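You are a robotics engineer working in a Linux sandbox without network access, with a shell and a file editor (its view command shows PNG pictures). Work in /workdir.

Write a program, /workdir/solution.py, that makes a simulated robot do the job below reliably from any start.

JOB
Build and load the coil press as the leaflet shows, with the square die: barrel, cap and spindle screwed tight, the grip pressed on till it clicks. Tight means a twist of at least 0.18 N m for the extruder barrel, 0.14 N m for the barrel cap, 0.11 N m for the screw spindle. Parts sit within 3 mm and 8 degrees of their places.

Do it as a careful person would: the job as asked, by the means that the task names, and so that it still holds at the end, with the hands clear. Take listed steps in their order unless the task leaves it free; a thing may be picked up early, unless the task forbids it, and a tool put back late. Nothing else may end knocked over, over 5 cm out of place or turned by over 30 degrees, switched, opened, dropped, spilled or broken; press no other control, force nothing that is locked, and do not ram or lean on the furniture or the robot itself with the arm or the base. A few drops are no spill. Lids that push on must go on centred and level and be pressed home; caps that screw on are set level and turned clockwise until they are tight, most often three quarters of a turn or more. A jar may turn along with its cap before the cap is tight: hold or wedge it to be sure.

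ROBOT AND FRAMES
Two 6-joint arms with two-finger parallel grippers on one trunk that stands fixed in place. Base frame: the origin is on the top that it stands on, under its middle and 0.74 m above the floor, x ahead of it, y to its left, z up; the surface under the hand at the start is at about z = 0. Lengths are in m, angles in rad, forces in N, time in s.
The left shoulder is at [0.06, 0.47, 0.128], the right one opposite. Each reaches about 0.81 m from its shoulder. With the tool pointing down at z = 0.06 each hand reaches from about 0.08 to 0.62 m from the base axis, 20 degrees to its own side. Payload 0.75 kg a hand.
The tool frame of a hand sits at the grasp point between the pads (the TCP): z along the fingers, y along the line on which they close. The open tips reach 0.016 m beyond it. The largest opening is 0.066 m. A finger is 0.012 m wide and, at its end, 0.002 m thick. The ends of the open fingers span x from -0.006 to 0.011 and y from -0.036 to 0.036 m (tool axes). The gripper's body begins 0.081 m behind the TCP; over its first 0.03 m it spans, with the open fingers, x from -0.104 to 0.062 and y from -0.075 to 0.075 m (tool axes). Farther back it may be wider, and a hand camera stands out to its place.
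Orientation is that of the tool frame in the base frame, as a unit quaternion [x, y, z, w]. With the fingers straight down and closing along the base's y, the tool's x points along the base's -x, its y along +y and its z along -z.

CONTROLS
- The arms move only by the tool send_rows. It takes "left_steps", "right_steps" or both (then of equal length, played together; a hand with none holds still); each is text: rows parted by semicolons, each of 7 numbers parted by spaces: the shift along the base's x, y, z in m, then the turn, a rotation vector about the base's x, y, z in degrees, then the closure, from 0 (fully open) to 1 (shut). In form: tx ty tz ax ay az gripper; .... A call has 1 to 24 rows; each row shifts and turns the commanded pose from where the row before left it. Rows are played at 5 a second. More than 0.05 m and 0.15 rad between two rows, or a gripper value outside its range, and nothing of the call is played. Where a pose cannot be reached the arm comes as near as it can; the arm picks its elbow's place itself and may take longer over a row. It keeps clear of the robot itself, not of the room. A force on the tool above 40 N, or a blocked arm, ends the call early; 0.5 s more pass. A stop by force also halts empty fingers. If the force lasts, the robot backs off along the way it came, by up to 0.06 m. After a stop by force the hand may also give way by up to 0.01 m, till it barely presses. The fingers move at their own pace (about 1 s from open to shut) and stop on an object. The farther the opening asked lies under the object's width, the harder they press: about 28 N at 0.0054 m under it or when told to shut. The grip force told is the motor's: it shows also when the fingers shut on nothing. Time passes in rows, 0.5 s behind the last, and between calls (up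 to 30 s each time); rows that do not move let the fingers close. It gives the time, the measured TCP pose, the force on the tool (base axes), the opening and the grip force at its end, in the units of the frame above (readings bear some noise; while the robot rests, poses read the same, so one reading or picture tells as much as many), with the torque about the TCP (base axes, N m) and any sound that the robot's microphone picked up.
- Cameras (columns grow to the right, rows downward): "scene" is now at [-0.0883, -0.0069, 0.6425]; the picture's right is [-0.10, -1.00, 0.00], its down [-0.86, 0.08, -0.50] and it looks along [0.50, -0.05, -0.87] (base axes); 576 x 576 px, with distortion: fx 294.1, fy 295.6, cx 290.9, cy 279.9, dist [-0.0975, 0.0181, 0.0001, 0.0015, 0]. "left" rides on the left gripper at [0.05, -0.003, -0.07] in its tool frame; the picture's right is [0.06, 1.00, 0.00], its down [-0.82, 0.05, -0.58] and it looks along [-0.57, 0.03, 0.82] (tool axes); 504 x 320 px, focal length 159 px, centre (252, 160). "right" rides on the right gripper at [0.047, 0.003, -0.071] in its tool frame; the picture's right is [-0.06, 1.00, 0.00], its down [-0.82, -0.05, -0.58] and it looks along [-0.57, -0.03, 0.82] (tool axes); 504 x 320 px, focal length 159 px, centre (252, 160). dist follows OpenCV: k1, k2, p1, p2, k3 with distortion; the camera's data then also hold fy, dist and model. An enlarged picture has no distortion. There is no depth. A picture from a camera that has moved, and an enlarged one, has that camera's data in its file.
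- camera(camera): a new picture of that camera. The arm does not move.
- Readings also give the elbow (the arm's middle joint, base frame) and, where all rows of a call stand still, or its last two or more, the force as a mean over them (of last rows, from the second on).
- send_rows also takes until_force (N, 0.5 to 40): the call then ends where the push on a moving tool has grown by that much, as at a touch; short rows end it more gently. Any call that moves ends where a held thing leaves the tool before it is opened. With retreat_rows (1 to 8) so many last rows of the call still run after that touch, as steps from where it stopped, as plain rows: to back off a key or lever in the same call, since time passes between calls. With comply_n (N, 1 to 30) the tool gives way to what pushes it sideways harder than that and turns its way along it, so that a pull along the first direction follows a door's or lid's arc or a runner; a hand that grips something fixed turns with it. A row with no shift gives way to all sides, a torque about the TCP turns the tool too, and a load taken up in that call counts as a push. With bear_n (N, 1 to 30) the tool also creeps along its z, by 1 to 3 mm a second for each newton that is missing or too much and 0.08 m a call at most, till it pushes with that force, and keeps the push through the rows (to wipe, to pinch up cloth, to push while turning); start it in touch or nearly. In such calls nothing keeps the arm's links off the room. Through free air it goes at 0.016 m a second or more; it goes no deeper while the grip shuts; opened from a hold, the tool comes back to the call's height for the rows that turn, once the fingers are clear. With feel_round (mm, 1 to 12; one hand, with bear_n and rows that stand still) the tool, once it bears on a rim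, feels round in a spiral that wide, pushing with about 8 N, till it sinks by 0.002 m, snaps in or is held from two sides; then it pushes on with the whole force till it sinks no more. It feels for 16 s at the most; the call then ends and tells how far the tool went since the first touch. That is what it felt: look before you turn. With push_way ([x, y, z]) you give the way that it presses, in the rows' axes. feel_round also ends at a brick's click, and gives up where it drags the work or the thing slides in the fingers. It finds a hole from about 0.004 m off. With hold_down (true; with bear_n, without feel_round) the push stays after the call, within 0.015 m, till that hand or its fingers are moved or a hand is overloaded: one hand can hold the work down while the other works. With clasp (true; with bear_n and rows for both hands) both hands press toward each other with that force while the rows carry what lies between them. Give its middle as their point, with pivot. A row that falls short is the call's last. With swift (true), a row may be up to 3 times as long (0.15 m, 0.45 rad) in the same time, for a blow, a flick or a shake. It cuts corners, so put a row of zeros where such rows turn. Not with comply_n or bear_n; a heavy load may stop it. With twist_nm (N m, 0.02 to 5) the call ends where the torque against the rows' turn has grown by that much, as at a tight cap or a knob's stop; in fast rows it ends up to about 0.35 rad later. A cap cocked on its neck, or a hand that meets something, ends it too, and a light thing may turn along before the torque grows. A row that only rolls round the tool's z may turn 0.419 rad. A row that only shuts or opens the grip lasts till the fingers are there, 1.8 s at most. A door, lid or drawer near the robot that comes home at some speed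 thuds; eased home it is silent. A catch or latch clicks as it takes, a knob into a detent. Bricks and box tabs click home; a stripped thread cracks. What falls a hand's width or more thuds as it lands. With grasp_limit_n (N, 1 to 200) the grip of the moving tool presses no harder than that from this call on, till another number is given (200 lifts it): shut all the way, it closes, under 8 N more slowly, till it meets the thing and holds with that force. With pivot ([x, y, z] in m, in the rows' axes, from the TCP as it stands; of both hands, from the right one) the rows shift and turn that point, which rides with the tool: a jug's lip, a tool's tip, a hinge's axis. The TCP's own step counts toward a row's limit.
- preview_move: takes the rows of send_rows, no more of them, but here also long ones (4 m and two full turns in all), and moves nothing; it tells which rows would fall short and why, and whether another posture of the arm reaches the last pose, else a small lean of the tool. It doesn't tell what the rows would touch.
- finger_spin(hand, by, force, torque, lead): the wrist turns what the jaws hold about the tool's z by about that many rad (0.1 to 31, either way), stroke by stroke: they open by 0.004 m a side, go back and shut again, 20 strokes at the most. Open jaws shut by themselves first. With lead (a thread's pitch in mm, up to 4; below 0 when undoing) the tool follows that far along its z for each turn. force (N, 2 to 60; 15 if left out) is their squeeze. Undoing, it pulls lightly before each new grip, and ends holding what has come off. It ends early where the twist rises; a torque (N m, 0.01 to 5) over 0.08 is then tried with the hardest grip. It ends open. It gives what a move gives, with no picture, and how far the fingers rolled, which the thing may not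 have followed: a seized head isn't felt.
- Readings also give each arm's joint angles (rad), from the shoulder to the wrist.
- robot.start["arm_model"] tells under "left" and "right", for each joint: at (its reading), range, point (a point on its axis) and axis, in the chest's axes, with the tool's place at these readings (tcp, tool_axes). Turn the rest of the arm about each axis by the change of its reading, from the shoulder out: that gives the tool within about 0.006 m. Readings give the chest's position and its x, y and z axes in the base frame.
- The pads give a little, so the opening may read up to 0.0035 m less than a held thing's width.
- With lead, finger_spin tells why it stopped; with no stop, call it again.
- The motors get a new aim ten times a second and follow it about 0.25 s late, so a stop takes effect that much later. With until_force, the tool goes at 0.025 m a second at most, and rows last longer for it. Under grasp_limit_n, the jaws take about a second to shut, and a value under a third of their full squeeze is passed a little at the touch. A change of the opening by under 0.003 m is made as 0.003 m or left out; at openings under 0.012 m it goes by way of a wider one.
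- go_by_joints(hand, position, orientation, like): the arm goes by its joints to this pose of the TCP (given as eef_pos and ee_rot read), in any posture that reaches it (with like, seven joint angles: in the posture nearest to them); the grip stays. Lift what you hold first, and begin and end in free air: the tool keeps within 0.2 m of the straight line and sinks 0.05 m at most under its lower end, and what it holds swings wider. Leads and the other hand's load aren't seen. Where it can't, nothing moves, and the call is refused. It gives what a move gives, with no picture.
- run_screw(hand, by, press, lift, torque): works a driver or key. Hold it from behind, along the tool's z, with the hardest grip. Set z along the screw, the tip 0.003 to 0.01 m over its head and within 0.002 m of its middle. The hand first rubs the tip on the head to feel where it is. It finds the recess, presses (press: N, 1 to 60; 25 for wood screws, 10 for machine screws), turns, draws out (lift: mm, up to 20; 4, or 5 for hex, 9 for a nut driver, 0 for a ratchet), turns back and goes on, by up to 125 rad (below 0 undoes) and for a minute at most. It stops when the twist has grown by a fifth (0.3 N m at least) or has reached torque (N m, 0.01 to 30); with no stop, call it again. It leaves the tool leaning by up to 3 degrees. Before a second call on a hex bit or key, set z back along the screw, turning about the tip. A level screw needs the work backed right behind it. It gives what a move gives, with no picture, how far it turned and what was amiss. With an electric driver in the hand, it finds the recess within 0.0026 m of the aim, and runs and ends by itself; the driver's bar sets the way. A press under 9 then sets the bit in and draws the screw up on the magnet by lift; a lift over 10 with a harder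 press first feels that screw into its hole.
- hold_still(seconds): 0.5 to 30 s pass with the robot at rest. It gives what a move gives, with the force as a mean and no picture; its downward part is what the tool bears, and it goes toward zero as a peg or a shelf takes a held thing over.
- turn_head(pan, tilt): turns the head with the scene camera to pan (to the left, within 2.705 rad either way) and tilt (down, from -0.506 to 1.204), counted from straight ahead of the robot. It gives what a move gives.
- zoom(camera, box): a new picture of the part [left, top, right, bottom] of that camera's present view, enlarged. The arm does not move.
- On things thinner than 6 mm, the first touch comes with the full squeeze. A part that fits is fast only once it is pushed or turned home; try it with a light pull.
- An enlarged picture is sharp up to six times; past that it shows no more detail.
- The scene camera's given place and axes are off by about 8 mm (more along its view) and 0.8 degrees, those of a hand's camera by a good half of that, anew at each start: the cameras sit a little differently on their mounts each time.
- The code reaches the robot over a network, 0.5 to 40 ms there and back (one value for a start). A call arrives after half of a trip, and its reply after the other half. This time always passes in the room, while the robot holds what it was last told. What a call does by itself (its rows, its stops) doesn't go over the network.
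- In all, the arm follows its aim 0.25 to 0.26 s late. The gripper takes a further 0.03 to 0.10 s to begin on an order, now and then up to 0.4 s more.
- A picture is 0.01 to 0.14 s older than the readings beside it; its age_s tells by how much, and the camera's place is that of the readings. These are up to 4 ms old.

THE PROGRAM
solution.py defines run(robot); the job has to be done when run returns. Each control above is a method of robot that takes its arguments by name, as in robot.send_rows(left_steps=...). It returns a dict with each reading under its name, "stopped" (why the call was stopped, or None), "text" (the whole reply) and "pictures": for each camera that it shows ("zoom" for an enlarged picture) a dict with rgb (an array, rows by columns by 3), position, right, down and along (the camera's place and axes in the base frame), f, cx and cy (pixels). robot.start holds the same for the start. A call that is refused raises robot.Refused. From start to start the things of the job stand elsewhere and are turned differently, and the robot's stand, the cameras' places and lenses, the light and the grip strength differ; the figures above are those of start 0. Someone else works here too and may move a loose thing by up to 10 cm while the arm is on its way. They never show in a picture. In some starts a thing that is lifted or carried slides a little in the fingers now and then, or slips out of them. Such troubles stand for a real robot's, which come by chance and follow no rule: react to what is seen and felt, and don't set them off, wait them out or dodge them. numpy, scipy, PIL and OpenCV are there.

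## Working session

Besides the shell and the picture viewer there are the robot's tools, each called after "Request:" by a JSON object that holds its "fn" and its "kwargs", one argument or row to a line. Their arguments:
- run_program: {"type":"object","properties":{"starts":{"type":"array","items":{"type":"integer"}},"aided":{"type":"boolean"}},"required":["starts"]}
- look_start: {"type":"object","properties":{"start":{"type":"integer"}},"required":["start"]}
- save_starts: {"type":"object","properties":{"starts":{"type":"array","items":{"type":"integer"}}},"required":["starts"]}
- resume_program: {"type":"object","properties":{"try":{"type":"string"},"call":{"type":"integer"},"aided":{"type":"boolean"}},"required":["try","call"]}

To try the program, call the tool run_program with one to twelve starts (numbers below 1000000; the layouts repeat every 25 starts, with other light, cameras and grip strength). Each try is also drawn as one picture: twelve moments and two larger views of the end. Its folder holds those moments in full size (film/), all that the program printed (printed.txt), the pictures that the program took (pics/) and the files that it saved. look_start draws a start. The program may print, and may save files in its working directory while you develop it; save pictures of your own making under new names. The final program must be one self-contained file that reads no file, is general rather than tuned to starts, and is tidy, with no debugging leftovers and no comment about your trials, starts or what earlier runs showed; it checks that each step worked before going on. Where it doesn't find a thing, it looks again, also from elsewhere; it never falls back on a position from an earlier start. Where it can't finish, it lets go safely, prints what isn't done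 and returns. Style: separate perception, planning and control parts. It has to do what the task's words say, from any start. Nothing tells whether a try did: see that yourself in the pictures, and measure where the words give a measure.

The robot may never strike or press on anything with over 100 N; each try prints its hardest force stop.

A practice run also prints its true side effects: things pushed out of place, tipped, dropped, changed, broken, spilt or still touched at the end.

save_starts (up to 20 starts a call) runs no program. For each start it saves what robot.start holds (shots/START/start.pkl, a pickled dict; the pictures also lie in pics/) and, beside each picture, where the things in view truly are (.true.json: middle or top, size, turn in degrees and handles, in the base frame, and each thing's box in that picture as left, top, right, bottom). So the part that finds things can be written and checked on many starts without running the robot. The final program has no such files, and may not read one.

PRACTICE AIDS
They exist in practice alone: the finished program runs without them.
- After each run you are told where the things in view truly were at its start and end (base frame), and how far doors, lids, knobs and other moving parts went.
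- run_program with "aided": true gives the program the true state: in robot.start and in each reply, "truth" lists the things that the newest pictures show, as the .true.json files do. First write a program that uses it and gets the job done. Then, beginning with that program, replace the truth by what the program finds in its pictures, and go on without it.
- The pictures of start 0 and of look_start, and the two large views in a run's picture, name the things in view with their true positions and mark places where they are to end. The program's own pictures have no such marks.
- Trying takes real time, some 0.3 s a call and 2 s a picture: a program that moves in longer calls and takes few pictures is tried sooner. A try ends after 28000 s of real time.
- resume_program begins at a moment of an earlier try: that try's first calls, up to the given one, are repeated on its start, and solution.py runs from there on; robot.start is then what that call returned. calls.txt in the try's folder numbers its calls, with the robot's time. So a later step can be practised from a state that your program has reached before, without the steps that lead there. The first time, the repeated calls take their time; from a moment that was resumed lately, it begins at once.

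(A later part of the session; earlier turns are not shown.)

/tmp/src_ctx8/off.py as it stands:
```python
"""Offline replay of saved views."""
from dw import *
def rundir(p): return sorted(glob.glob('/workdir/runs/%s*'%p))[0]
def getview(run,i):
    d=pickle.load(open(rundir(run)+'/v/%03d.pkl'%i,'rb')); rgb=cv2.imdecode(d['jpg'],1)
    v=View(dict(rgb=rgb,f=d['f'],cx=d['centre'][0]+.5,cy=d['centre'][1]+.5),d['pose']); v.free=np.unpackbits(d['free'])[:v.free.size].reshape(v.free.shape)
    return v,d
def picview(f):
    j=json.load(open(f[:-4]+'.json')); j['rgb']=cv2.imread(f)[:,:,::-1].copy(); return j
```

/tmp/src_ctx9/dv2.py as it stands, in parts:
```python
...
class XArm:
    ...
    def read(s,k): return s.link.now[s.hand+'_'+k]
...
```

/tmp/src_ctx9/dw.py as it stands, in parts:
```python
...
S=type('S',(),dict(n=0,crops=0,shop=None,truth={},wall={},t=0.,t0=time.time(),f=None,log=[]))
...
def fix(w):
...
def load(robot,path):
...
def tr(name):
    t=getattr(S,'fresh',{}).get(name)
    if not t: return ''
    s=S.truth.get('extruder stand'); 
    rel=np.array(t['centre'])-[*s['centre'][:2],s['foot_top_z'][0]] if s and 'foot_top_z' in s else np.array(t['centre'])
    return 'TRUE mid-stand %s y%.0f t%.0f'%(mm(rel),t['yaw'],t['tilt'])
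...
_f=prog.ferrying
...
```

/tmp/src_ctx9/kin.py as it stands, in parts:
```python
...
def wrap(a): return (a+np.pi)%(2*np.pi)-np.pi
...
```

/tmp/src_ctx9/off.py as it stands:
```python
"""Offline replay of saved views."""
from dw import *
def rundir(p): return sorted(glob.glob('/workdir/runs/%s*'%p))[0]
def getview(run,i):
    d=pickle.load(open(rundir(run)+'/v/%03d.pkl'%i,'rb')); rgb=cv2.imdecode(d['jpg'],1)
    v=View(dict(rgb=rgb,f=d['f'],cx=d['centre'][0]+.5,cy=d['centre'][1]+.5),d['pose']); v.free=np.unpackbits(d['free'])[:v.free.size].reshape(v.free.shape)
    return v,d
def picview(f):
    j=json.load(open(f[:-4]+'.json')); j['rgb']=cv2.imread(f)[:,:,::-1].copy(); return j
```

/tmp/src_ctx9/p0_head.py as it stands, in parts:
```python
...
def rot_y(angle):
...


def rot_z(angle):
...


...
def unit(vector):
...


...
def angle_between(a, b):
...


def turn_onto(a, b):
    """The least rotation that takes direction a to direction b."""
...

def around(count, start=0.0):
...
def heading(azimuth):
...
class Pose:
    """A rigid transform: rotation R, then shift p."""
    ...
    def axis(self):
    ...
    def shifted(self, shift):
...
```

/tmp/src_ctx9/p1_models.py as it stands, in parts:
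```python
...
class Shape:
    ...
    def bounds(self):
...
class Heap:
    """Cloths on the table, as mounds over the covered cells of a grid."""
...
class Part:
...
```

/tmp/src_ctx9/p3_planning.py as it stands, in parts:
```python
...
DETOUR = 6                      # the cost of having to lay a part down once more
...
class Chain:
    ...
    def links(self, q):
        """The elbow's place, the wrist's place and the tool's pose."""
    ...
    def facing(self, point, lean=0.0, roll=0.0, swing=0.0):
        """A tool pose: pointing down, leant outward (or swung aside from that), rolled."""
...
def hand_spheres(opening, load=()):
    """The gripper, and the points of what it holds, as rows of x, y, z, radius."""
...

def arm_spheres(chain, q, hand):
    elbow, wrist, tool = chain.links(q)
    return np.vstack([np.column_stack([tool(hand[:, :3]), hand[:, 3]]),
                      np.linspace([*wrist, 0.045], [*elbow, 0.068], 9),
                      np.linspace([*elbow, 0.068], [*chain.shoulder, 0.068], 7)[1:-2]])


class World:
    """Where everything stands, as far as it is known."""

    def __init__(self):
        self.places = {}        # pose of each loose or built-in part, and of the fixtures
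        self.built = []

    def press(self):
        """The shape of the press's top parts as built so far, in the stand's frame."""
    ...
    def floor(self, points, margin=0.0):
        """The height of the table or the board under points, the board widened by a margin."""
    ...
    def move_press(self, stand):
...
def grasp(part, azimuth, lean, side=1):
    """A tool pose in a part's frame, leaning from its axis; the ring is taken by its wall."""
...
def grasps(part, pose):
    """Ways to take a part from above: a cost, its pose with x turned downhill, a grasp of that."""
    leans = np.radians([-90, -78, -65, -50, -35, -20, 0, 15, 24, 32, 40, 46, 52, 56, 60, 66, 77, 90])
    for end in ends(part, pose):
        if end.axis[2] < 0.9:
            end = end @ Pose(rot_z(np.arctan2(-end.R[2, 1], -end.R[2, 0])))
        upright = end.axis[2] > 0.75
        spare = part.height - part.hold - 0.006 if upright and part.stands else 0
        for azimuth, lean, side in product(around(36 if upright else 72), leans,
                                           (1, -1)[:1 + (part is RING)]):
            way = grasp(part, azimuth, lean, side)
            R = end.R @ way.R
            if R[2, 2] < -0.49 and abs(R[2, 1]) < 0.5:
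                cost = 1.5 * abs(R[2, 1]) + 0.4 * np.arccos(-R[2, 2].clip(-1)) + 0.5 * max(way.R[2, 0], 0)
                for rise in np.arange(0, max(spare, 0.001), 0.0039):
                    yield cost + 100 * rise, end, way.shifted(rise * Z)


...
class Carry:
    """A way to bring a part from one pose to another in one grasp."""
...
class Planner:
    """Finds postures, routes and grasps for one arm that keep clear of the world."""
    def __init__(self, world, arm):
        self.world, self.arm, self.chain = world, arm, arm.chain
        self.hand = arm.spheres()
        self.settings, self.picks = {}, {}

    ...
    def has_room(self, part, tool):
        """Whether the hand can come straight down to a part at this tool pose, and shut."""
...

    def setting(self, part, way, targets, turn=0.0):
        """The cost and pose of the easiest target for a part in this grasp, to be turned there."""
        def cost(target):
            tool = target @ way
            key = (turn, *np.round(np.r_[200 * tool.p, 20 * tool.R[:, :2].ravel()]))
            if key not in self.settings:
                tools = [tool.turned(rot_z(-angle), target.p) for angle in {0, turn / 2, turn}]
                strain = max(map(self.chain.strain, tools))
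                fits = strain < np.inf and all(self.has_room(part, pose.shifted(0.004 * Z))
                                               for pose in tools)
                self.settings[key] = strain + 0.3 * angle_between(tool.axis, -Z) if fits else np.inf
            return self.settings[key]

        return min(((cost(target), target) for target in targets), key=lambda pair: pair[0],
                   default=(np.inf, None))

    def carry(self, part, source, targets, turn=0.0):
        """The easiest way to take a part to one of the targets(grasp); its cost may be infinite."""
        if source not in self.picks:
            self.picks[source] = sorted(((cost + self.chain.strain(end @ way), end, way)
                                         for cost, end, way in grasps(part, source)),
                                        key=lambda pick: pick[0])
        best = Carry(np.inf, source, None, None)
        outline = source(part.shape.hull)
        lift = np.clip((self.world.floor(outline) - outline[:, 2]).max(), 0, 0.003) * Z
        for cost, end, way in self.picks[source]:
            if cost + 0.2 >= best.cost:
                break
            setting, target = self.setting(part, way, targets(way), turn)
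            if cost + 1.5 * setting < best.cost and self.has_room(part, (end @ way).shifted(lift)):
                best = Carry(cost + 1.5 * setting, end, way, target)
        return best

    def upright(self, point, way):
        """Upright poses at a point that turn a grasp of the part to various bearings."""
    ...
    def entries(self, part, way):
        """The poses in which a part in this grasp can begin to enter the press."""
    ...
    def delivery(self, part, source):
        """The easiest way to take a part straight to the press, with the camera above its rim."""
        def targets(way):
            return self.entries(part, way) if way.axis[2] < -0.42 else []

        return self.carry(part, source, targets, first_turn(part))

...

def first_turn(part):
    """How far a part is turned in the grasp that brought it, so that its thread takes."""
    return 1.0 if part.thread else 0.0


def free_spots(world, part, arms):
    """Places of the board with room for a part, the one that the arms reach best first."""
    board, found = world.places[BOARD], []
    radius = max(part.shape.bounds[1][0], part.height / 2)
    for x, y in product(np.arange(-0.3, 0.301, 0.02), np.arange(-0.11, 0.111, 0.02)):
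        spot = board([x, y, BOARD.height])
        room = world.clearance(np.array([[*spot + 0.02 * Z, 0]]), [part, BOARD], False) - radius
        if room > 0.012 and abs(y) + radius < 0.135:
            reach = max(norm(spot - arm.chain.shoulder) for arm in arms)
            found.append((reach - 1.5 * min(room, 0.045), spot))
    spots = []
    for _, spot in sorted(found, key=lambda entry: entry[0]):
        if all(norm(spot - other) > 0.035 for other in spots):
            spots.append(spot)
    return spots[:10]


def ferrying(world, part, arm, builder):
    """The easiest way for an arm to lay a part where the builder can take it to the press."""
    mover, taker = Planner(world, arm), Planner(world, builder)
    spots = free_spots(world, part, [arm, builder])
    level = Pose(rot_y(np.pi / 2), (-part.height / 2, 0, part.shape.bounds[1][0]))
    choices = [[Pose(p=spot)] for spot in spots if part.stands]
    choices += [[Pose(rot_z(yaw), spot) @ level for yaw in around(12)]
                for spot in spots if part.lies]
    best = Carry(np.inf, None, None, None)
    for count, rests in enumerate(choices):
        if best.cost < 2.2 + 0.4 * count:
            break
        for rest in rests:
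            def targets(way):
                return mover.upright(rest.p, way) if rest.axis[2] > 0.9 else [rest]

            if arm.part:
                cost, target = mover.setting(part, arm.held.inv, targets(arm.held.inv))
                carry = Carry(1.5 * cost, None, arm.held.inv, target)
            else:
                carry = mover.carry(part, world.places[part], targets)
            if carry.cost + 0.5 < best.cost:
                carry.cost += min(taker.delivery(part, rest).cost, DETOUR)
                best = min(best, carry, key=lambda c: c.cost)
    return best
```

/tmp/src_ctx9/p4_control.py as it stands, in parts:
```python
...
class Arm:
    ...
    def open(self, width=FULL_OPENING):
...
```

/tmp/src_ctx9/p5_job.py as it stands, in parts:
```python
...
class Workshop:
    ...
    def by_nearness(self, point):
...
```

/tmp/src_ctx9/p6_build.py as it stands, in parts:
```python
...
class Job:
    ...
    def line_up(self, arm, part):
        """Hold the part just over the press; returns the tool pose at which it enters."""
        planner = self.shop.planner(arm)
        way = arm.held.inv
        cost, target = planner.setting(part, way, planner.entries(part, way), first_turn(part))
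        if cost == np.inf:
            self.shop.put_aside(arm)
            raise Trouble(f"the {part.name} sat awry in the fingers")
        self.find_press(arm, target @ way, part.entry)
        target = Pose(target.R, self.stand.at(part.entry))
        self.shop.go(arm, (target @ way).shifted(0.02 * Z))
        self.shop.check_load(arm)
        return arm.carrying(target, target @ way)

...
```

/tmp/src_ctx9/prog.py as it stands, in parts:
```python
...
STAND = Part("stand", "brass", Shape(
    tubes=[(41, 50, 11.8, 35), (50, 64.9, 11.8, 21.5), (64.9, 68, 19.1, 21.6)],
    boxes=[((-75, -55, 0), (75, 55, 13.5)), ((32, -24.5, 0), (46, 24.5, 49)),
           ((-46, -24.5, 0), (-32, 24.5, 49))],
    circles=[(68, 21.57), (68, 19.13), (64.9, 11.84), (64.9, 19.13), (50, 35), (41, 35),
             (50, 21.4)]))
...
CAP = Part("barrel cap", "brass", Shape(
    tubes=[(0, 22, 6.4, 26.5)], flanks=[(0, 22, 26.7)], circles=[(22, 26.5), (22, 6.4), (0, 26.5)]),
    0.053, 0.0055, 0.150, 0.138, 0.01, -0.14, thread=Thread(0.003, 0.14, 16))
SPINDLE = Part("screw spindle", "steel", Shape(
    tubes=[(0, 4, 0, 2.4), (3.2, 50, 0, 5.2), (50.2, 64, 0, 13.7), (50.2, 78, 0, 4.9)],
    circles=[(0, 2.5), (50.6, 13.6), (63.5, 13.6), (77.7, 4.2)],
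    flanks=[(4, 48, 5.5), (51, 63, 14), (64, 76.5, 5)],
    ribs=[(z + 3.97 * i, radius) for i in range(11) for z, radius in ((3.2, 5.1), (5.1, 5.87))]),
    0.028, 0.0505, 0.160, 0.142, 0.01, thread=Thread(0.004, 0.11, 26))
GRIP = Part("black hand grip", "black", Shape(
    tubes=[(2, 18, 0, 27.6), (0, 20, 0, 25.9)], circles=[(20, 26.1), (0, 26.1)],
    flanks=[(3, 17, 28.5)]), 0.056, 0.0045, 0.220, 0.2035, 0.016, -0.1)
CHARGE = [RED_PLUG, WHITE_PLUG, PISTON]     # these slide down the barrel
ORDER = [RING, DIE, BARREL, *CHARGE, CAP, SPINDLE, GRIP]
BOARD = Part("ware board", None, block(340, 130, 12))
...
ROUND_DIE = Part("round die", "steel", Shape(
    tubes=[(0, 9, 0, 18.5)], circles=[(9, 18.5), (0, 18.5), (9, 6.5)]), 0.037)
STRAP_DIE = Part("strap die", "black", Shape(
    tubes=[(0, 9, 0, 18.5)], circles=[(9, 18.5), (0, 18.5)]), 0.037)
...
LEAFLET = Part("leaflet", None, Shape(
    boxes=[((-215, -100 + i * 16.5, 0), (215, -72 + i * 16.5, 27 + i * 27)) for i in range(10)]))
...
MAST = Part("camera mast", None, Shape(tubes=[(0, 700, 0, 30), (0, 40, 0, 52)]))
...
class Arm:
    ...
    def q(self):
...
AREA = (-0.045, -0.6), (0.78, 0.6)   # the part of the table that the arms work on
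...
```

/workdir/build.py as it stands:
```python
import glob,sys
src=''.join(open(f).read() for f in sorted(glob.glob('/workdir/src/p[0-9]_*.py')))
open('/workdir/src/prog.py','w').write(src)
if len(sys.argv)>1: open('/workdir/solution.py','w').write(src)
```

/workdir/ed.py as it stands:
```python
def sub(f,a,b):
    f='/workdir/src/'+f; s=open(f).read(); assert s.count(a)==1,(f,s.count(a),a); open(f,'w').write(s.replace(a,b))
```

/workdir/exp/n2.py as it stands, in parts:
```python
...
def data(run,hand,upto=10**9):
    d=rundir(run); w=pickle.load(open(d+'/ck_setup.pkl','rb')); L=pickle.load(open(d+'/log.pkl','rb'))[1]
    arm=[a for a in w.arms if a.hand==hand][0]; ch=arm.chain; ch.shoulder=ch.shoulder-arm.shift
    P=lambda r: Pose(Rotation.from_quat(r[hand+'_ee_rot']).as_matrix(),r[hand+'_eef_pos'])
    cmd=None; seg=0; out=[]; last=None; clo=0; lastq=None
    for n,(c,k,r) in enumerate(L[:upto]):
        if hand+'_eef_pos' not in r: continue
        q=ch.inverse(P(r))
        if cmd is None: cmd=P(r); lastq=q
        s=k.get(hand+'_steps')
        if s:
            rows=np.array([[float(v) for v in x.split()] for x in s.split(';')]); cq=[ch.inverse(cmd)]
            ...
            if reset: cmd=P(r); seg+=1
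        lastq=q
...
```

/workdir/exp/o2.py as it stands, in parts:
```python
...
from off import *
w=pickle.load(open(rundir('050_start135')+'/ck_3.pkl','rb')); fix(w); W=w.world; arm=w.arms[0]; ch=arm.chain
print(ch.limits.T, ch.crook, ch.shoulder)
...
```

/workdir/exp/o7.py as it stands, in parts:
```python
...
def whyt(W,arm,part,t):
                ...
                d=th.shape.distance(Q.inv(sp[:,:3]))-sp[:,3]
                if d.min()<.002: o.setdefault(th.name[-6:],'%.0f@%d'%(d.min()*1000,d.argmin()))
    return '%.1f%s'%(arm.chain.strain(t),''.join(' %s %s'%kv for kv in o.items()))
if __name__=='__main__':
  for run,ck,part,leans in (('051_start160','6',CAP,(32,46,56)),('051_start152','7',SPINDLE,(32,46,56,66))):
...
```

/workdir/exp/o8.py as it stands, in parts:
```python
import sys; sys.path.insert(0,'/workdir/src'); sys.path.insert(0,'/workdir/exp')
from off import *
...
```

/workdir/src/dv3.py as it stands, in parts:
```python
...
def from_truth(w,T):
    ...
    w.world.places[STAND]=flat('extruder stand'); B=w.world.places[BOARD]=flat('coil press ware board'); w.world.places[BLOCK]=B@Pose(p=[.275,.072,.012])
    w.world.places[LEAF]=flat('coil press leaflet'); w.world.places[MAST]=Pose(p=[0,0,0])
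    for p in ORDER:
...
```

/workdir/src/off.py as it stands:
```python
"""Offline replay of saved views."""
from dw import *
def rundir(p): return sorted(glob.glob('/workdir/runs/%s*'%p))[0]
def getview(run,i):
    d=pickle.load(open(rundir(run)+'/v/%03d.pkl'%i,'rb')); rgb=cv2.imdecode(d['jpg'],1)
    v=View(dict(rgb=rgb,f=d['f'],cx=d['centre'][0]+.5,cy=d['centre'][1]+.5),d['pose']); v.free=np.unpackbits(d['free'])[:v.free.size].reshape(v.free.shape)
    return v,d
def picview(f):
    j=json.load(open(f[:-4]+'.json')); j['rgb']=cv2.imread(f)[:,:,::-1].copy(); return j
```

```bash
cd /workdir && cat ed.py && cat > /tmp/e.py <<'E'
from ed import sub
f='p3_planning.py'
sub(f,'''                      np.linspace([*wrist, 0.045], [*elbow, 0.068], 9),
''','''                      np.linspace([*wrist, 0.045], [*elbow, 0.045], 9),
''')
sub(f,'''np.linspace([*elbow, 0.068], [*chain.shoulder, 0.068], 7)[1:-2]])''','''np.linspace([*elbow, 0.068], [*chain.shoulder, 0.068], 7)[:-2]])''')
sub(f,'''    def setting(self, part, way, targets, turn=0.0):
        """The cost and pose of the easiest target for a part in this grasp, to be turned there."""
        def cost(target):
            tool = target @ way
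            key = (turn, *np.round(np.r_[200 * tool.p, 20 * tool.R[:, :2].ravel()]))
            if key not in self.settings:
                tools = [tool.turned(rot_z(-angle), target.p) for angle in {0, turn / 2, turn}]
                strain = max(map(self.chain.strain, tools))
                fits = strain < np.inf and all(self.has_room(part, pose.shifted(0.004 * Z))
                                               for pose in tools)
                self.settings[key] = strain + 0.3 * angle_between(tool.axis, -Z) if fits else np.inf
            return self.settings[key]

        return min(((cost(target), target) for target in targets), key=lambda pair: pair[0],
                   default=(np.inf, None))

    def carry(self, part, source, targets, turn=0.0):
''','''    def effort(self, part, tool):
        """The cost of letting a part go at this tool pose; it is infinite without room."""
        key = (part, *np.round(np.r_[200 * tool.p, 20 * tool.R[:, :2].ravel()]))
        if key not in self.efforts:
            cost = self.chain.strain(tool) + 0.3 * angle_between(tool.axis, -Z)
            fits = cost < np.inf and self.has_room(part, tool.shifted(0.004 * Z))
            self.efforts[key] = cost if fits else np.inf
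        return self.efforts[key]

    def first_turn(self, part, tool):
        """Cost and angle of turning a part in the grasp that brought it, so that its thread takes."""
        options, worst = [], 0
        for angle in (0, 0.5, 1):
            turned = tool.turned(rot_z(-angle), self.world.places[STAND].p)
            worst = max(worst, self.effort(part, turned)) if worst < np.inf else worst
            options.append((worst + 1.2 * (1 - angle), angle))
        return min(options)

    def setting(self, part, way, targets):
        """The cost and pose of the easiest target for a part in this grasp."""
        def cost(target):
            if part.thread and target.p[2] > part.entry:
                return self.first_turn(part, target @ way)[0]
            return self.effort(part, target @ way)

        return min(((cost(target), target) for target in targets), key=lambda pair: pair[0],
                   default=(np.inf, None))

    def carry(self, part, source, targets):
''')
sub(f,"self.settings, self.picks = {}, {}","self.efforts, self.picks = {}, {}")
sub(f,"self.setting(part, way, targets(way), turn)","self.setting(part, way, targets(way))")
sub(f,"return self.carry(part, source, targets, first_turn(part))","return self.carry(part, source, targets)")
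sub(f,'''def first_turn(part):
    """How far a part is turned in the grasp that brought it, so that its thread takes."""
    return 1.0 if part.thread else 0.0


''','')
sub(f,"    return spots[:10]\n","    return spots\n")
sub(f,"        if best.cost < 2.2 + 0.4 * count:","        if best.cost < min(2.2 + 0.4 * count, DETOUR):")
f='p6_build.py'
sub(f,"planner.entries(part, way), first_turn(part))","planner.entries(part, way))")
E
PYTHONPATH=. python /tmp/e.py && python build.py && cat > exp/o3.py <<'E'
import sys; sys.path.insert(0,'/workdir/src')
from off import *
from dw import _f
w=pickle.load(open(rundir('050_start135')+'/ck_setup.pkl','rb')); fix(w); L,R=w.arms
for a in w.arms: a.chain.shoulder=np.array([.06,.47*np.sign(a.chain.shoulder[1]),.128])
S.quiet=True
def world(s):
    f=glob.glob('/workdir/shots/%d/pics/*scene*.true.json'%s)[0]
    t=json.load(open(f)); t=t['things'] if isinstance(t,dict) else t
    d={x['name']:x for x in t}; W=World(); w.world=W; W.places[MAST]=Pose()
    def P(n,z=None):
        x=d[n]; c=np.array(x.get('centre') or x['top']); return Pose(rot_z(np.radians(x['yaw'])),[*c[:2],z])
    flip=s in(8,13)
    W.places[BOARD]=Pose(rot_z(np.pi/2),(0.19,-.025,0) if flip else (.51,-.075,0))
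    if 'coil press leaflet' in d: W.places[LEAFLET]=P('coil press leaflet',0)
    W.places[STAND]=P('extruder stand',.012)
    for p in CHARGE+[CAP,GRIP]:
        if p.name in d: q=P(p.name,0); W.places[p]=q.shifted(W.floor(q.p)*Z)
    for p in (ROUND_DIE,STRAP_DIE):
        if p.name in d: W.places[p]=P(p.name,.018)
    cov=np.zeros((260,375),np.uint8)
    for x in t:
        if 'corners' in x:
            c=np.array(x['corners']+x['own_corners'])[:,:2]; px=(np.array(AREA[1])-c)/.0032
            cv2.fillConvexPoly(cov,cv2.convexHull(px[:,::-1].astype(np.int32)),1)
    if cov.any(): W.places[Part('cloths',None,Heap(cov,.0032))]=Pose(rot_z(np.pi),[*AREA[1],0])
    return W,d
def test(W,p):
    t0=time.time()
    c=[Planner(W,a).delivery(p,W.places[p]).cost for a in w.arms]
    a=w.by_nearness(W.places[p].p)[0]
    fc=_f(W,p,a,w.builder).cost if min(c)>2.1 else 0
    return '%.1f/%.1f%s'%(*c,' F%.1f'%fc if fc else '')+(' %.0fs'%(time.time()-t0) if time.time()-t0>10 else '')
if __name__=='__main__':
  for s in map(int,sys.argv[1:]):
    W,d=world(s); st=W.places[STAND]; out=[]
    for p in CHARGE+[CAP,SPINDLE,GRIP]:
        W.built=ORDER[:ORDER.index(p)]; W.move_press(st)
        if p is SPINDLE and p.name in d:
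            r=[]
            for az in around(3,s):
                m=np.array(d[p.name]['centre']); ax=unit(heading(az)+.16*Z); Q=Pose(turn_onto(Z,ax),m-ax*.039)
                Q=Q.shifted((W.floor(m)-Q(p.shape.hull)[:,2].min())*Z); W.places[p]=Q; r.append(test(W,p))
            out.append('spi '+', '.join(r))
        elif p in W.places: out.append('%s %s'%(p.name.split()[-1][:3],test(W,p)))
    print(s,' | '.join(out).replace('inf','-'),flush=True)
E
(timeout 570 python exp/o3.py 10 2 15 17 0 1 3 4 5 6 7 8 9 > /tmp/o3a.txt 2>&1 &) ; timeout 570 python exp/o3.py 11 12 13 14 16 18 19 20 21 22 23 24 > /tmp/o3b.txt 2>&1; cat /tmp/o3a.txt /tmp/o3b.txt
```

```text
def sub(f,a,b):
    f='/workdir/src/'+f; s=open(f).read(); assert s.count(a)==1,(f,s.count(a),a); open(f,'w').write(s.replace(a,b))
10 plu 4.4/- F9.0 46s | plu 2.4/- F6.3 98s | pis 2.4/- F6.5 96s | cap 3.4/- F6.0 22s | spi 3.9/- F6.2 43s, 3.9/- F6.1 43s, 4.0/- F6.2 44s | gri 2.6/- F6.4 19s
11 plu -/0.8 | plu 2.7/0.8 | pis 2.7/- F1.2 | cap 4.4/- F2.5 | spi -/- F3.1, -/- F4.0, -/- F3.6 | gri -/- F2.9
12 plu -/0.9 | plu -/0.9 | pis 3.0/- F1.5 | cap 4.6/- F1.9 | spi -/- F3.0, -/- F3.0, -/- F3.2 | gri -/- F1.6
13 plu 0.4/0.2 | plu 0.6/0.0 | pis 1.6/0.0 | cap -/0.1 | spi -/1.4, -/0.9, -/1.0 | gri -/0.3
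14 plu 2.6/0.9 | plu 2.6/- F1.7 | pis 2.6/- F1.3 | cap -/- F3.7 | spi -/- F2.9, -/- F3.0, -/- F2.9 | gri -/- F1.4
16 plu 2.5/0.8 | plu 2.5/- F1.2 | pis 2.5/- F1.1 | cap 3.8/- F1.8 | spi 4.1/- F3.2, -/- F3.0, 4.1/- F4.1 11s | gri -/- F2.2
18 plu -/- F2.4 | plu -/0.9 | pis -/3.4 F1.3 | cap -/1.9 | spi -/- F2.7, -/- F4.1, -/- F3.0 | gri -/- F1.4
19 plu 2.5/0.9 | plu 2.1/- | pis 2.4/0.9 | cap 3.0/- F2.7 | spi -/- F-, 3.3/- F6.9 26s, 4.3/- F7.5 19s | gri 2.4/- F2.6
20 plu 2.5/- F1.7 | plu 2.5/1.4 | pis 2.5/0.7 | cap -/- F3.3 | spi 4.1/- F2.7, -/- F2.8, -/- F3.1 | gri -/- F1.5
21 plu 2.5/- F1.1 | plu 2.5/- F1.2 | pis 2.9/1.2 | cap 3.8/- F2.4 | spi 4.1/- F2.4, 4.1/- F2.4, 4.0/- F2.3 | gri -/- F1.5
22 plu -/0.8 | plu 2.9/- F1.5 | pis 2.5/- F1.3 | cap 3.8/- F1.8 | spi -/- F- 67s, 4.0/- F3.0, -/- F- 94s | gri -/- F2.3
23 plu 2.9/0.8 | plu 2.6/- F1.3 | pis 2.6/- F1.7 | cap 4.4/0.9 | spi -/- F2.5, -/- F2.4, -/- F2.2 | gri -/- F1.9
24 plu -/0.8 | plu 3.6/- F2.7 | pis 3.4/- F2.0 | cap 4.3/1.2 | spi 4.5/- F2.6, 4.1/- F2.7, -/- F2.9 | gri -/- F1.5
```

```bash
cd /workdir && cat > /tmp/a.py <<'E'
import sys; sys.path.insert(0,'/workdir/exp')
from o3 import *
from o7 import whyt
for s in (10,2):
    W,d=world(s); st=W.places[STAND]; print(s,pp(W.places[LEAFLET]),pp(st))
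    for part in (WHITE_PLUG,CAP,GRIP):
        W.built=ORDER[:ORDER.index(part)]; W.move_press(st)
        for lean in (0,24,40,56):
            way=grasp(part,0,np.radians(lean))
            print(part.name[-5:],lean,[whyt(W,R,part,tg@way) for tg in Planner(W,R).entries(part,way)[:3]])
    print([s.round(2)[:2] for s in free_spots(W,CAP,[L,R])])
    print(len(hand_spheres(.05))+20)
E
python /tmp/a.py
```

```text
10 [206.0 -119.0 0.0](0.00 0.00 1.00) [479.0 -107.0 12.0](0.00 0.00 1.00)
 plug 0 ['inf eaflet -59@191', 'inf eaflet -59@191', 'inf eaflet -59@191']
 plug 24 ['0.1 eaflet -4@191', '0.2 eaflet -5@191', '0.2 eaflet -9@191']
 plug 40 ['0.0', '0.1', '0.1']
 plug 56 ['0.6', '0.4', '0.4']
l cap 0 ['inf eaflet -59@191', 'inf eaflet -60@191', 'inf eaflet -59@191']
l cap 24 ['0.0 eaflet -4@191', '0.2 eaflet -5@191', '0.2 eaflet -9@191']
l cap 40 ['0.0', '0.1', '0.1']
l cap 56 ['inf', '0.4', '0.4']
 grip 0 ['inf eaflet -55@191', 'inf eaflet -55@191', 'inf eaflet -55@191']
 grip 24 ['0.7 eaflet -10@191', '0.8 eaflet -11@191', '0.8 eaflet -16@191']
 grip 40 ['0.0', '0.1', '0.1']
 grip 56 ['0.3', '0.1', '0.1']
[array([0.42, 0.05]), array([0.46, 0.05]), array([0.42, 0.09]), array([0.5 , 0.03]), array([0.46, 0.01]), array([0.54, 0.01]), array([0.46, 0.09]), array([0.5 , 0.07]), array([0.42, 0.13]), array([0.54, 0.05]), array([0.58, 0.01]), array([0.46, 0.13]), array([0.5 , 0.11]), array([0.42, 0.17]), array([0.58, 0.05]), array([0.54, 0.09]), array([0.46, 0.17]), array([ 0.56, -0.03]), array([ 0.6 , -0.03]), array([0.5 , 0.15]), array([0.58, 0.09]), array([0.54, 0.13]), array([0.42, 0.21]), array([ 0.42, -0.21]), array([0.46, 0.21]), array([0.58, 0.13]), array([0.5 , 0.19]), array([ 0.42, -0.25]), array([ 0.46, -0.23]), array([0.54, 0.17]), array([ 0.42, -0.29]), array([ 0.46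, -0.27]), array([ 0.6 , -0.11]), array([0.5 , 0.23]), array([ 0.6 , -0.15]), array([ 0.5 , -0.25]), array([ 0.46, -0.31]), array([ 0.42, -0.34]), array([ 0.5 , -0.29]), array([ 0.46, -0.36]), array([ 0.54, -0.29]), array([ 0.42, -0.38]), array([ 0.5 , -0.34]), array([ 0.58, -0.29]), array([ 0.5 , -0.38])]
180
2 [244.0 -32.0 0.0](0.00 0.00 1.00) [530.0 -75.0 12.0](0.00 0.00 1.00)
 plug 0 ['inf eaflet -4@189', 'inf eaflet -5@189', 'inf eaflet -4@189']
 plug 24 ['1.4', '1.7', '1.7 eaflet -8@189']
 plug 40 ['0.0', '0.2', '0.2']
 plug 56 ['0.5', '0.3', '0.3']
l cap 0 ['inf eaflet -5@189', 'inf eaflet -6@189', 'inf eaflet -5@189']
l cap 24 ['1.2', '1.5', '1.5 eaflet -9@189']
l cap 40 ['0.0', '0.2', '0.2']
l cap 56 ['0.5', '0.3', '0.3']
 grip 0 ['inf', 'inf', 'inf']
 grip 24 ['inf', 'inf', 'inf eaflet -4@189']
 grip 40 ['0.6', '0.8', '0.8']
 grip 56 ['0.2', '0.1', '0.1']
[array([0.42, 0.01]), array([0.42, 0.05]), array([ 0.42, -0.03]), array([0.42, 0.09]), array([0.46, 0.07]), array([ 0.42, -0.07]), array([0.42, 0.13]), array([0.46, 0.11]), array([0.5 , 0.07]), array([ 0.42, -0.11]), array([0.5 , 0.11]), array([0.54, 0.07]), array([0.42, 0.17]), array([0.46, 0.15]), array([ 0.42, -0.15]), array([0.54, 0.11]), array([0.58, 0.07]), array([0.5 , 0.15]), array([ 0.42, -0.19]), array([0.42, 0.21]), array([0.46, 0.19]), array([0.58, 0.11]), array([0.54, 0.15]), array([0.5 , 0.19]), array([ 0.46, -0.21]), array([ 0.42, -0.23]), array([0.46, 0.23]), array([0.58, 0.15]), array([0.54, 0.19]), array([0.5 , 0.23]), array([ 0.42, -0.27]), array([ 0.46, -0.25]), array([ 0.5 , -0.21]), array([0.58, 0.19]), array([0.54, 0.23]), array([ 0.5 , -0.25]), array([ 0.46, -0.29]), array([ 0.42, -0.31]), array([ 0.5 , -0.29]), array([ 0.46, -0.34]), array([ 0.42, -0.36]), array([0.58, 0.23]), array([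 0.54, -0.29]), array([ 0.5 , -0.34]), array([ 0.46, -0.38]), array([ 0.54, -0.34]), array([ 0.58, -0.31]), array([ 0.5 , -0.38]), array([ 0.54, -0.38]), array([ 0.58, -0.36])]
180
```

```bash
cd /workdir && cat > /tmp/e.py <<'E'
from ed import sub
f='p3_planning.py'
s=open('/workdir/src/'+f).read()
i=s.index('def ferrying(')
s=s[:i]+'''def ferrying(world, part, arm, builder, limit=np.inf):
    """The easiest way for an arm to lay a part where the builder, or itself, can take it on.

    Its cost is infinite if there is none under the limit.
    """
    mover, taker = Planner(world, arm), Planner(world, builder)
    spots = [spot for spot in free_spots(world, part, [arm, builder]) if mover.reaches(part, spot)]
    stages = [(spot, taker) for spot in spots if taker.reaches(part, spot)][:10]
    stages += [(spot, mover) for spot in spots[:3] if arm is not builder]
    level = Pose(rot_y(np.pi / 2), (-part.height / 2, 0, part.shape.bounds[1][0]))
    choices = [([Pose(p=spot)], taker) for spot, taker in stages if part.stands]
    choices += [([Pose(rot_z(yaw), spot) @ level for yaw in around(12)], taker)
                for spot, taker in stages if part.lies]
    best = Carry(np.inf, None, None, None)
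    for count, (rests, taker) in enumerate(choices):
        if min(best.cost, limit) < min(2.2 + 0.4 * count, DETOUR):
            break
        for rest in rests:
            def targets(way):
                return mover.upright(rest.p, way) if rest.axis[2] > 0.9 else [rest]

            if arm.part:
                cost, target = mover.setting(part, arm.held.inv, targets(arm.held.inv))
                carry = Carry(1.5 * cost, None, arm.held.inv, target)
            else:
                carry = mover.carry(part, world.places[part], targets)
            if carry.cost + 0.5 < min(best.cost, limit):
                carry.cost += min(taker.delivery(part, rest).cost, DETOUR)
                best = carry if carry.cost < min(best.cost, limit) else best
    return best
'''
open('/workdir/src/'+f,'w').write(s)
sub(f,'''    def effort(self, part, tool):''','''    def reaches(self, part, spot):
        """Whether the hand can come down on a spot at all."""
        return any(self.has_room(part, self.chain.facing(spot + 0.03 * Z, lean, 0, swing))
                   for lean, swing in product((0.7, 1.0, 0.4, 0), (0, 0.5, -0.5)))

    def effort(self, part, tool):''')
E
PYTHONPATH=. python /tmp/e.py && python build.py && sed -i 's/fc=_f(W,p,a,w.builder).cost/fc=_f(W,p,a,w.builder,c[a is R]+.5).cost/' exp/o3.py
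(timeout 570 python exp/o3.py 10 2 15 17 0 1 3  > /tmp/o3a.txt 2>&1 &) ; timeout 570 python exp/o3.py 19 22 4 5 6 7 8 9 > /tmp/o3b.txt 2>&1; sleep 20; cat /tmp/o3a.txt /tmp/o3b.txt
```

```text
10 plu 4.4/- F- | plu 2.4/- F- | pis 2.4/- F- | cap 3.4/- F3.6 11s | spi 3.9/- F- 14s, 3.9/- F- 10s, 4.0/- F- 10s | gri 2.6/- F3.0
2 plu 4.2/- F3.3 | plu 2.9/0.8 | pis 2.9/- F2.4 | cap 3.8/- F2.0 | spi 4.1/- F- 12s, 4.5/- F4.8 13s, -/- F4.8 | gri -/- F2.3
15 plu 2.0/- | plu 2.5/- F- | pis 0.9/- | cap 1.4/- | spi 2.0/-, 1.3/-, 1.3/- | gri 1.0/-
17 plu 3.3/0.6 | plu 2.6/- F1.0 | pis -/- F3.0 | cap 4.4/- F1.2 | spi -/- F6.5, -/- F6.4, -/- F6.6 | gri -/- F6.5
0 plu 2.9/0.8 | plu 2.5/- F1.0 | pis 2.5/- F1.4 | cap 3.8/1.3 | spi -/- F4.3, 4.1/- F2.4, 4.5/- F2.4 | gri -/- F1.9
1 plu 2.5/0.8 | plu 2.9/- F1.4 | pis 2.5/- F1.4 | cap -/- F2.7 | spi 5.3/- F5.3, -/- F5.0 11s, -/- F4.6 | gri -/- F1.6
3 plu 2.6/- F2.1 | plu 2.5/0.8 | pis 2.5/- F1.2 | cap 3.8/- F1.8 | spi -/- F5.4 11s, -/- F-, 5.0/- F5.0 | gri -/- F1.5
19 plu 2.5/0.9 | plu 2.1/- | pis 2.4/0.9 | cap 3.0/- F3.3 10s | spi -/- F-, 3.3/- F- 11s, 4.3/- F4.7 10s | gri 2.4/- F2.8
22 plu -/0.8 | plu 2.9/- F1.5 | pis 2.5/- F1.3 | cap 3.8/- F1.8 | spi -/- F- 16s, 4.0/- F3.0 10s, -/- F- 13s | gri -/- F2.3
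4 plu -/1.2 | plu 3.2/- F2.6 | pis 2.6/- F1.6 | cap 4.4/- F2.5 | spi -/- F6.8 15s, -/- F6.4, -/- F6.7 10s | gri -/- F2.1
5 plu 1.9/- | plu 1.9/- | pis 1.9/- | cap 3.9/- F3.2 | spi -/- F-, 3.3/- F-, -/- F- 10s | gri 2.3/- F1.9
6 plu 2.5/1.8 | plu 2.5/0.9 | pis 3.1/- F2.4 | cap 4.4/- F2.0 | spi -/- F5.3, 4.1/- F3.8 10s, -/- F3.4 14s | gri -/- F1.6
7 plu 2.5/- F1.3 | plu 2.9/- F1.4 | pis 2.8/- F2.3 | cap 4.0/1.3 | spi 4.2/- F4.6 11s, 4.4/- F4.5 10s, 4.6/- F4.5 | gri -/- F1.6
8 plu 1.8/0.1 | plu 1.2/0.1 | pis 1.0/0.1 | cap 2.4/0.4 | spi -/0.8, -/1.9, -/0.8 | gri -/0.3
9 plu 2.9/- F1.2 | plu 2.9/0.8 | pis 2.5/- F1.1 | cap -/- F2.8 | spi 4.8/- F3.5, -/- F- 11s, 4.3/- F4.6 | gri -/- F1.5
```

```bash
cd /workdir && cat > /tmp/a.py <<'E'
import sys; sys.path.insert(0,'/workdir/exp')
from o3 import *
from o7 import whyt
from collections import Counter
def why(W,arm,p,Q):
    c=Counter()
    for cost,end,way in grasps(p,Q):
        t=end@way
        if arm.chain.strain(t)==np.inf or arm.chain.strain(t.shifted(.04*Z))==np.inf: c['strain']+=1; continue
        s=whyt(W,arm,p,t.shifted(-.004*Z)).split()
        k=' '.join(a+('(arm)' if int(b.split('@')[1])>=180 else '') for a,b in zip(s[1::2],s[2::2]))
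        if not k: k='ok' if Planner(W,arm).has_room(p,t) else 'table'
        c[k]+=1
    return dict(c.most_common(6))
for s,ks in ((19,(0,1)),(22,(0,2)),(5,(0,2)),(9,(1,)),(3,(1,))):
    W,d=world(s); p=SPINDLE; W.built=ORDER[:7]; W.move_press(W.places[STAND])
    for k in ks:
        az=around(3,s)[k]; m=np.array(d[p.name]['centre']); ax=unit(heading(az)+.16*Z); Q=Pose(turn_onto(Z,ax),m-ax*.039)
        Q=Q.shifted((W.floor(m)-Q(p.shape.hull)[:,2].min())*Z); W.places[p]=Q
        print(s,mm(m),'az %.0f'%np.degrees(wrap(az)),why(W,L,p,Q))
for s in (17,4):
    W,d=world(s); p=SPINDLE; W.built=ORDER[:7]; W.move_press(W.places[STAND]); print(s,pp(W.places[LEAFLET]),np.degrees(W.places[LEAFLET].yaw),pp(W.places[STAND]))
    print([(sp.round(2)[:2].tolist(),int(Planner(W,L).reaches(p,sp)),int(Planner(W,R).reaches(p,sp))) for sp in free_spots(W,p,[L,R])][:30])
    for lean in (32,46,56,60):
        way=grasp(p,0,np.radians(lean)); print(lean,[whyt(W,R,p,tg@way) for tg in Planner(W,R).entries(p,way)[:3]])
E
python /tmp/a.py
```

```text
19 [661.0 323.0 12.0] az 9 {'strain': 193, 'table': 2}
19 [661.0 323.0 12.0] az 129 {'table': 89, 'ok': 56, 'strain': 50}
22 [474.0 324.0 12.0] az -179 {'cloths': 134, 'strain': 42, 'board cloths': 10, 'table': 9}
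22 [474.0 324.0 12.0] az 61 {'cloths': 193, 'strain': 2}
5 [356.0 158.0 12.0] az -74 {'strain': 78, 'board': 58, 'board eaflet': 42, 'eaflet': 17}Traceback (most recent call last):
  File "/tmp/a.py", line 20, in <module>
    print(s,mm(m),'az %.0f'%np.degrees(wrap(az)),why(W,L,p,Q))
                                                 ~~~^^^^^^^^^
  File "/tmp/a.py", line 11, in why
    k=' '.join(a+('(arm)' if int(b.split('@')[1])>=180 else '') for a,b in zip(s[1::2],s[2::2]))
  File "/tmp/a.py", line 11, in <genexpr>
    k=' '.join(a+('(arm)' if int(b.split('@')[1])>=180 else '') for a,b in zip(s[1::2],s[2::2]))
                                 ~~~~~~~~~~~~^^^
IndexError: list index out of range
```

```bash
cd /workdir && cat > /tmp/e.py <<'E'
from ed import sub
f='p3_planning.py'
sub(f,'''    leans = np.radians([-90, -78, -65, -50, -35, -20, 0, 15, 24, 32, 40, 46, 52, 56, 60, 66, 77, 90])
''','''    leans = np.radians([-120, -105, -90, -78, -65, -50, -35, -20, 0,
                        15, 24, 32, 40, 46, 52, 56, 60, 66, 77, 90, 105, 120])
''')
E
PYTHONPATH=. python /tmp/e.py; python build.py; sed -i "s/o.setdefault(th.name\[-6:\]/o.setdefault(th.name[-6:].replace(' ','')/" exp/o7.py; python /tmp/a.py
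```

```text
19 [661.0 323.0 12.0] az 9 {'strain': 204, 'ok': 20, 'table': 17, 'board': 2, 'dgrip': 2, 'board dgrip': 2}
19 [661.0 323.0 12.0] az 129 {'strain': 102, 'table': 89, 'ok': 56}
22 [474.0 324.0 12.0] az -179 {'cloths': 162, 'strain': 64, 'table': 11, 'board cloths': 10}
22 [474.0 324.0 12.0] az 61 {'cloths': 230, 'board cloths': 14, 'strain': 3}
5 [356.0 158.0 12.0] az -74 {'strain': 87, 'board': 76, 'board eaflet': 53, 'eaflet': 23, 'board dgrip': 8}
5 [356.0 158.0 12.0] az 166 {'eaflet': 183, 'strain': 41, 'eaflet dgrip': 8, 'eaflet(arm)': 6, 'board eaflet': 4, 'board eaflet dgrip': 3}
9 [481.0 269.0 17.0] az -84 {'board': 178, 'strain': 50, 'board cloths': 17, 'board dgrip': 2}
3 [590.0 272.0 17.0] az -68 {'strain': 165, 'board': 69, 'board dgrip': 13}
17 [245.0 -33.0 0.0](0.00 0.00 1.00) 89.0 [458.0 -138.0 12.0](0.00 0.00 1.00)
[([0.42, 0.01], 1, 0), ([0.46, 0.01], 1, 0), ([0.44, 0.05], 1, 0), ([0.5, 0.01], 1, 0), ([0.48, 0.05], 1, 0), ([0.44, 0.09], 1, 0), ([0.54, 0.01], 1, 0), ([0.52, 0.05], 1, 0), ([0.48, 0.09], 1, 0), ([0.58, 0.01], 1, 0), ([0.44, 0.13], 1, 0), ([0.5, -0.03], 1, 0), ([0.56, 0.05], 1, 0), ([0.52, 0.09], 1, 0), ([0.48, 0.13], 1, 0), ([0.54, -0.03], 1, 0), ([0.58, -0.03], 1, 0), ([0.44, 0.17], 1, 0), ([0.6, 0.05], 1, 0), ([0.56, 0.09], 1, 0), ([0.52, 0.13], 1, 0), ([0.48, 0.17], 1, 0), ([0.6, 0.09], 1, 0), ([0.44, 0.21], 1, 0), ([0.52, 0.17], 1, 0), ([0.48, 0.21], 1, 0), ([0.6, -0.07], 0, 0), ([0.56, 0.13], 1, 0), ([0.42, -0.27], 0, 1), ([0.52, 0.21], 1, 0)]
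32 ['0.0', '0.0', '0.0']
46 ['0.0', '0.1', '0.1']
56 ['0.4', '0.2', '0.2']
60 ['0.6', '0.3', '0.3']
4 [233.0 -94.0 0.0](0.00 0.00 1.00) 91.0 [547.0 -71.0 12.0](0.00 0.00 1.00)
[([0.42, 0.01], 1, 0), ([0.42, 0.05], 1, 0), ([0.42, -0.03], 1, 0), ([0.42, 0.09], 1, 0), ([0.42, -0.07], 1, 1), ([0.46, 0.09], 1, 0), ([0.42, 0.13], 1, 0), ([0.46, 0.05], 1, 0), ([0.42, -0.11], 1, 1), ([0.5, 0.09], 1, 0), ([0.46, 0.13], 1, 0), ([0.42, 0.17], 1, 0), ([0.42, -0.15], 1, 1), ([0.54, 0.09], 1, 0), ([0.5, 0.13], 1, 0), ([0.46, 0.17], 1, 0), ([0.42, -0.19], 0, 1), ([0.54, 0.13], 1, 0), ([0.42, 0.21], 1, 0), ([0.58, 0.09], 1, 0), ([0.5, 0.17], 1, 0), ([0.46, 0.21], 1, 0), ([0.58, 0.13], 1, 0), ([0.42, -0.23], 0, 1), ([0.54, 0.17], 1, 0), ([0.46, -0.21], 0, 1), ([0.5, 0.21], 1, 0), ([0.42, -0.27], 0, 1), ([0.46, -0.25], 0, 1), ([0.5, -0.23], 0, 1)]
32 ['1.8 eaflet -20@190', 'inf eaflet -11@190', 'inf eaflet -37@190']
46 ['0.3', '0.5', '0.5 eaflet 2@191']
56 ['0.2', '0.1', '0.1']
60 ['0.4', '0.2', '0.2']
```

```bash
cd /workdir && ls runs/051_start160 runs/051_start160/film | head -50
```

```text
runs/051_start160:
c
calls.txt
ck_0.pkl
ck_1.pkl
ck_2.pkl
ck_3.pkl
ck_4.pkl
ck_5.pkl
ck_6.pkl
ck_setup.pkl
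film
film.png
log.pkl
pics
printed.txt
solution.py
survey18.jpg
trace.txt
v

runs/051_start160/film:
00_0s.png
01_86s.png
02_131s.png
03_215s.png
04_346s.png
05_530s.png
06_728s.png
07_1002s.png
08_1236s.png
09_1520s.png
10_1786s.png
11_2150s.png
```

View /workdir/runs/051_start160/film.png

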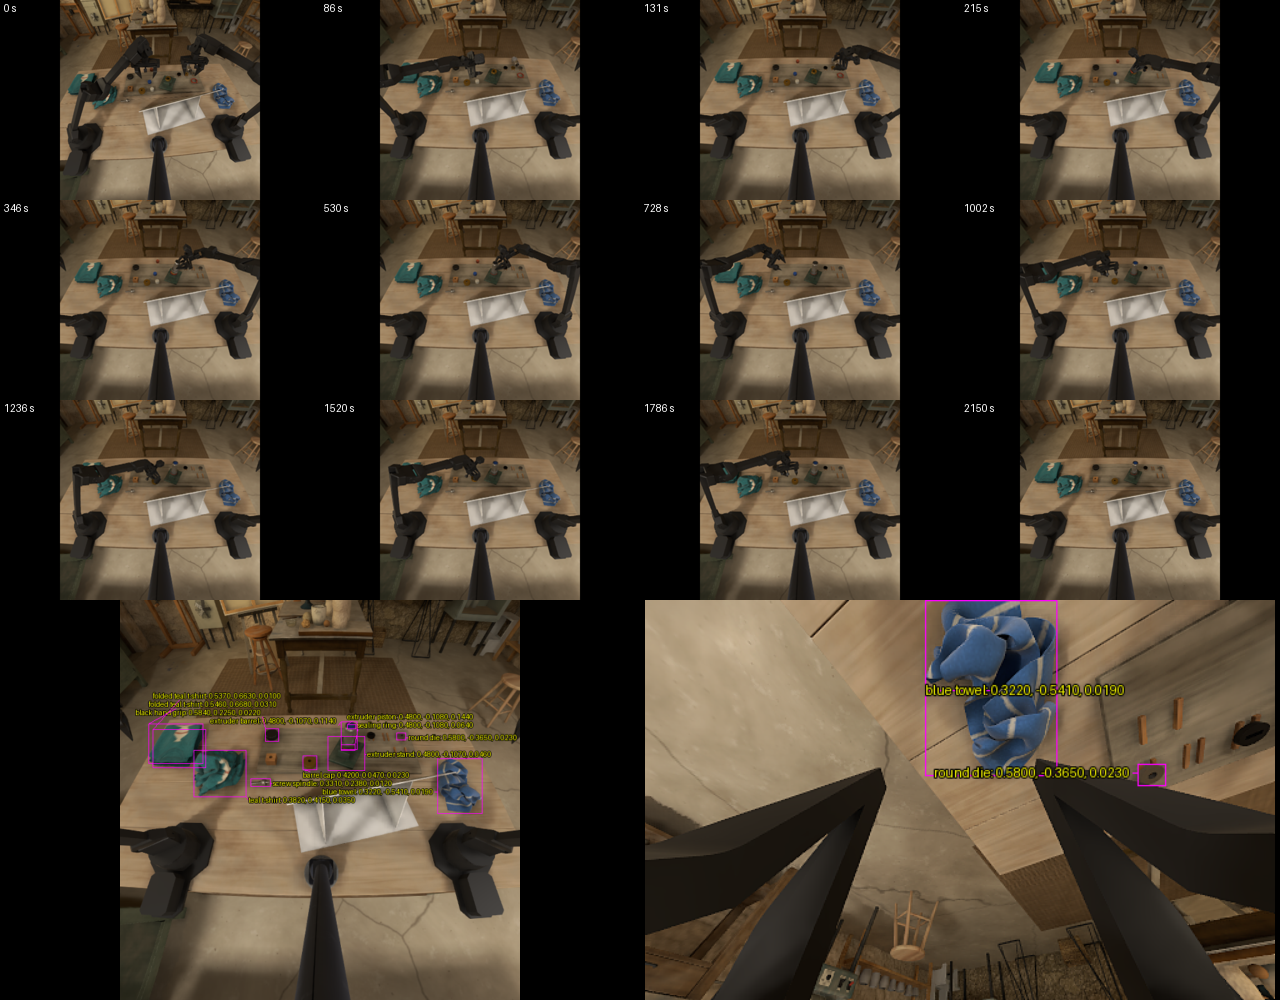

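```bash
cd /workdir && cat > /tmp/e.py <<'E'
from ed import sub
f='p3_planning.py'
s=open('/workdir/src/'+f).read()
i=s.index('def arm_spheres('); j=s.index('class World:')
s=s[:i]+'''def arm_spheres(chain, q, hand):
    elbow, wrist, tool = chain.links(q)
    flanks = np.outer([0.026, -0.026], heading(chain.sense * q[0] + np.pi / 2))
    return np.vstack([np.column_stack([tool(hand[:, :3]), hand[:, 3]]),
                      np.linspace([*wrist, 0.045], [*elbow, 0.045], 9),
                      *(np.linspace([*elbow + flank, 0.04], [*chain.shoulder + flank, 0.04], 10)[:-3]
                        for flank in flanks)])


'''+s[j:]
open('/workdir/src/'+f,'w').write(s)
sub(f,"product((0.7, 1.0, 0.4, 0), (0, 0.5, -0.5)))","product((0.7, 1.0, 0.4), (0, 0.5, -0.5, 1, -1)))")
E
PYTHONPATH=. python /tmp/e.py; python build.py; (timeout 570 python exp/o3.py 10 2 17  1 3  > /tmp/o3a.txt 2>&1 &) ; timeout 570 python exp/o3.py 19 4 6 7 9 > /tmp/o3b.txt 2>&1; sleep 20; cat /tmp/o3a.txt /tmp/o3b.txt
```

```text
10 plu 4.4/- F4.0 | plu 2.4/- F1.0 | pis 2.4/- F1.6 | cap 3.4/- F3.6 | spi 3.9/- F-, 3.9/- F-, 4.0/- F- | gri 2.6/- F3.0
2 plu 4.2/- F3.3 | plu 2.9/0.8 | pis 2.9/- F2.4 | cap 3.8/- F2.0 | spi 4.1/- F2.6, 4.5/- F2.3, -/- F3.9 | gri -/- F2.2
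17 plu 3.3/0.4 | plu 2.6/- F1.0 | pis -/- F3.0 | cap 4.4/- F1.0 | spi -/- F6.5 11s, -/- F6.4 10s, -/- F6.6 12s | gri -/- F1.4
1 plu 2.5/0.8 | plu 2.9/- F1.2 | pis 2.5/- F1.2 | cap -/- F2.7 | spi 5.3/- F4.5, -/- F5.0 12s, -/- F2.6 | gri -/- F1.6
3 plu 2.6/- F2.1 | plu 2.5/0.8 | pis 2.5/- F1.2 | cap 3.8/- F1.8 | spi -/- F5.1 14s, -/- F-, 5.0/- F2.4 | gri -/- F1.5
19 plu 2.5/0.9 | plu 2.1/- | pis 2.4/0.9 | cap 3.0/- F2.5 | spi -/- F4.1, 3.3/- F-, 4.3/- F4.7 | gri 2.4/- F2.4
4 plu -/0.9 | plu 3.2/- F2.6 | pis 2.6/- F1.6 | cap 4.4/- F2.1 | spi -/- F2.8, -/- F5.1 13s, -/- F3.1 | gri -/- F1.7
6 plu 2.5/1.8 | plu 2.5/0.9 | pis 3.1/- F2.4 | cap 4.4/- F2.0 | spi -/- F3.0, 4.1/- F3.0, -/- F2.9 | gri -/- F1.6
7 plu 2.5/- F1.5 | plu 2.9/- F1.3 | pis 2.8/- F2.4 | cap 4.0/1.3 | spi 4.2/- F2.1, 4.4/- F3.5, 4.6/- F2.1 | gri -/- F1.9
9 plu 2.9/- F1.2 | plu 2.9/0.8 | pis 2.5/- F1.1 | cap -/- F2.8 | spi 4.8/- F3.2, -/- F- 15s, 4.3/- F4.3 12s | gri -/- F1.5
```

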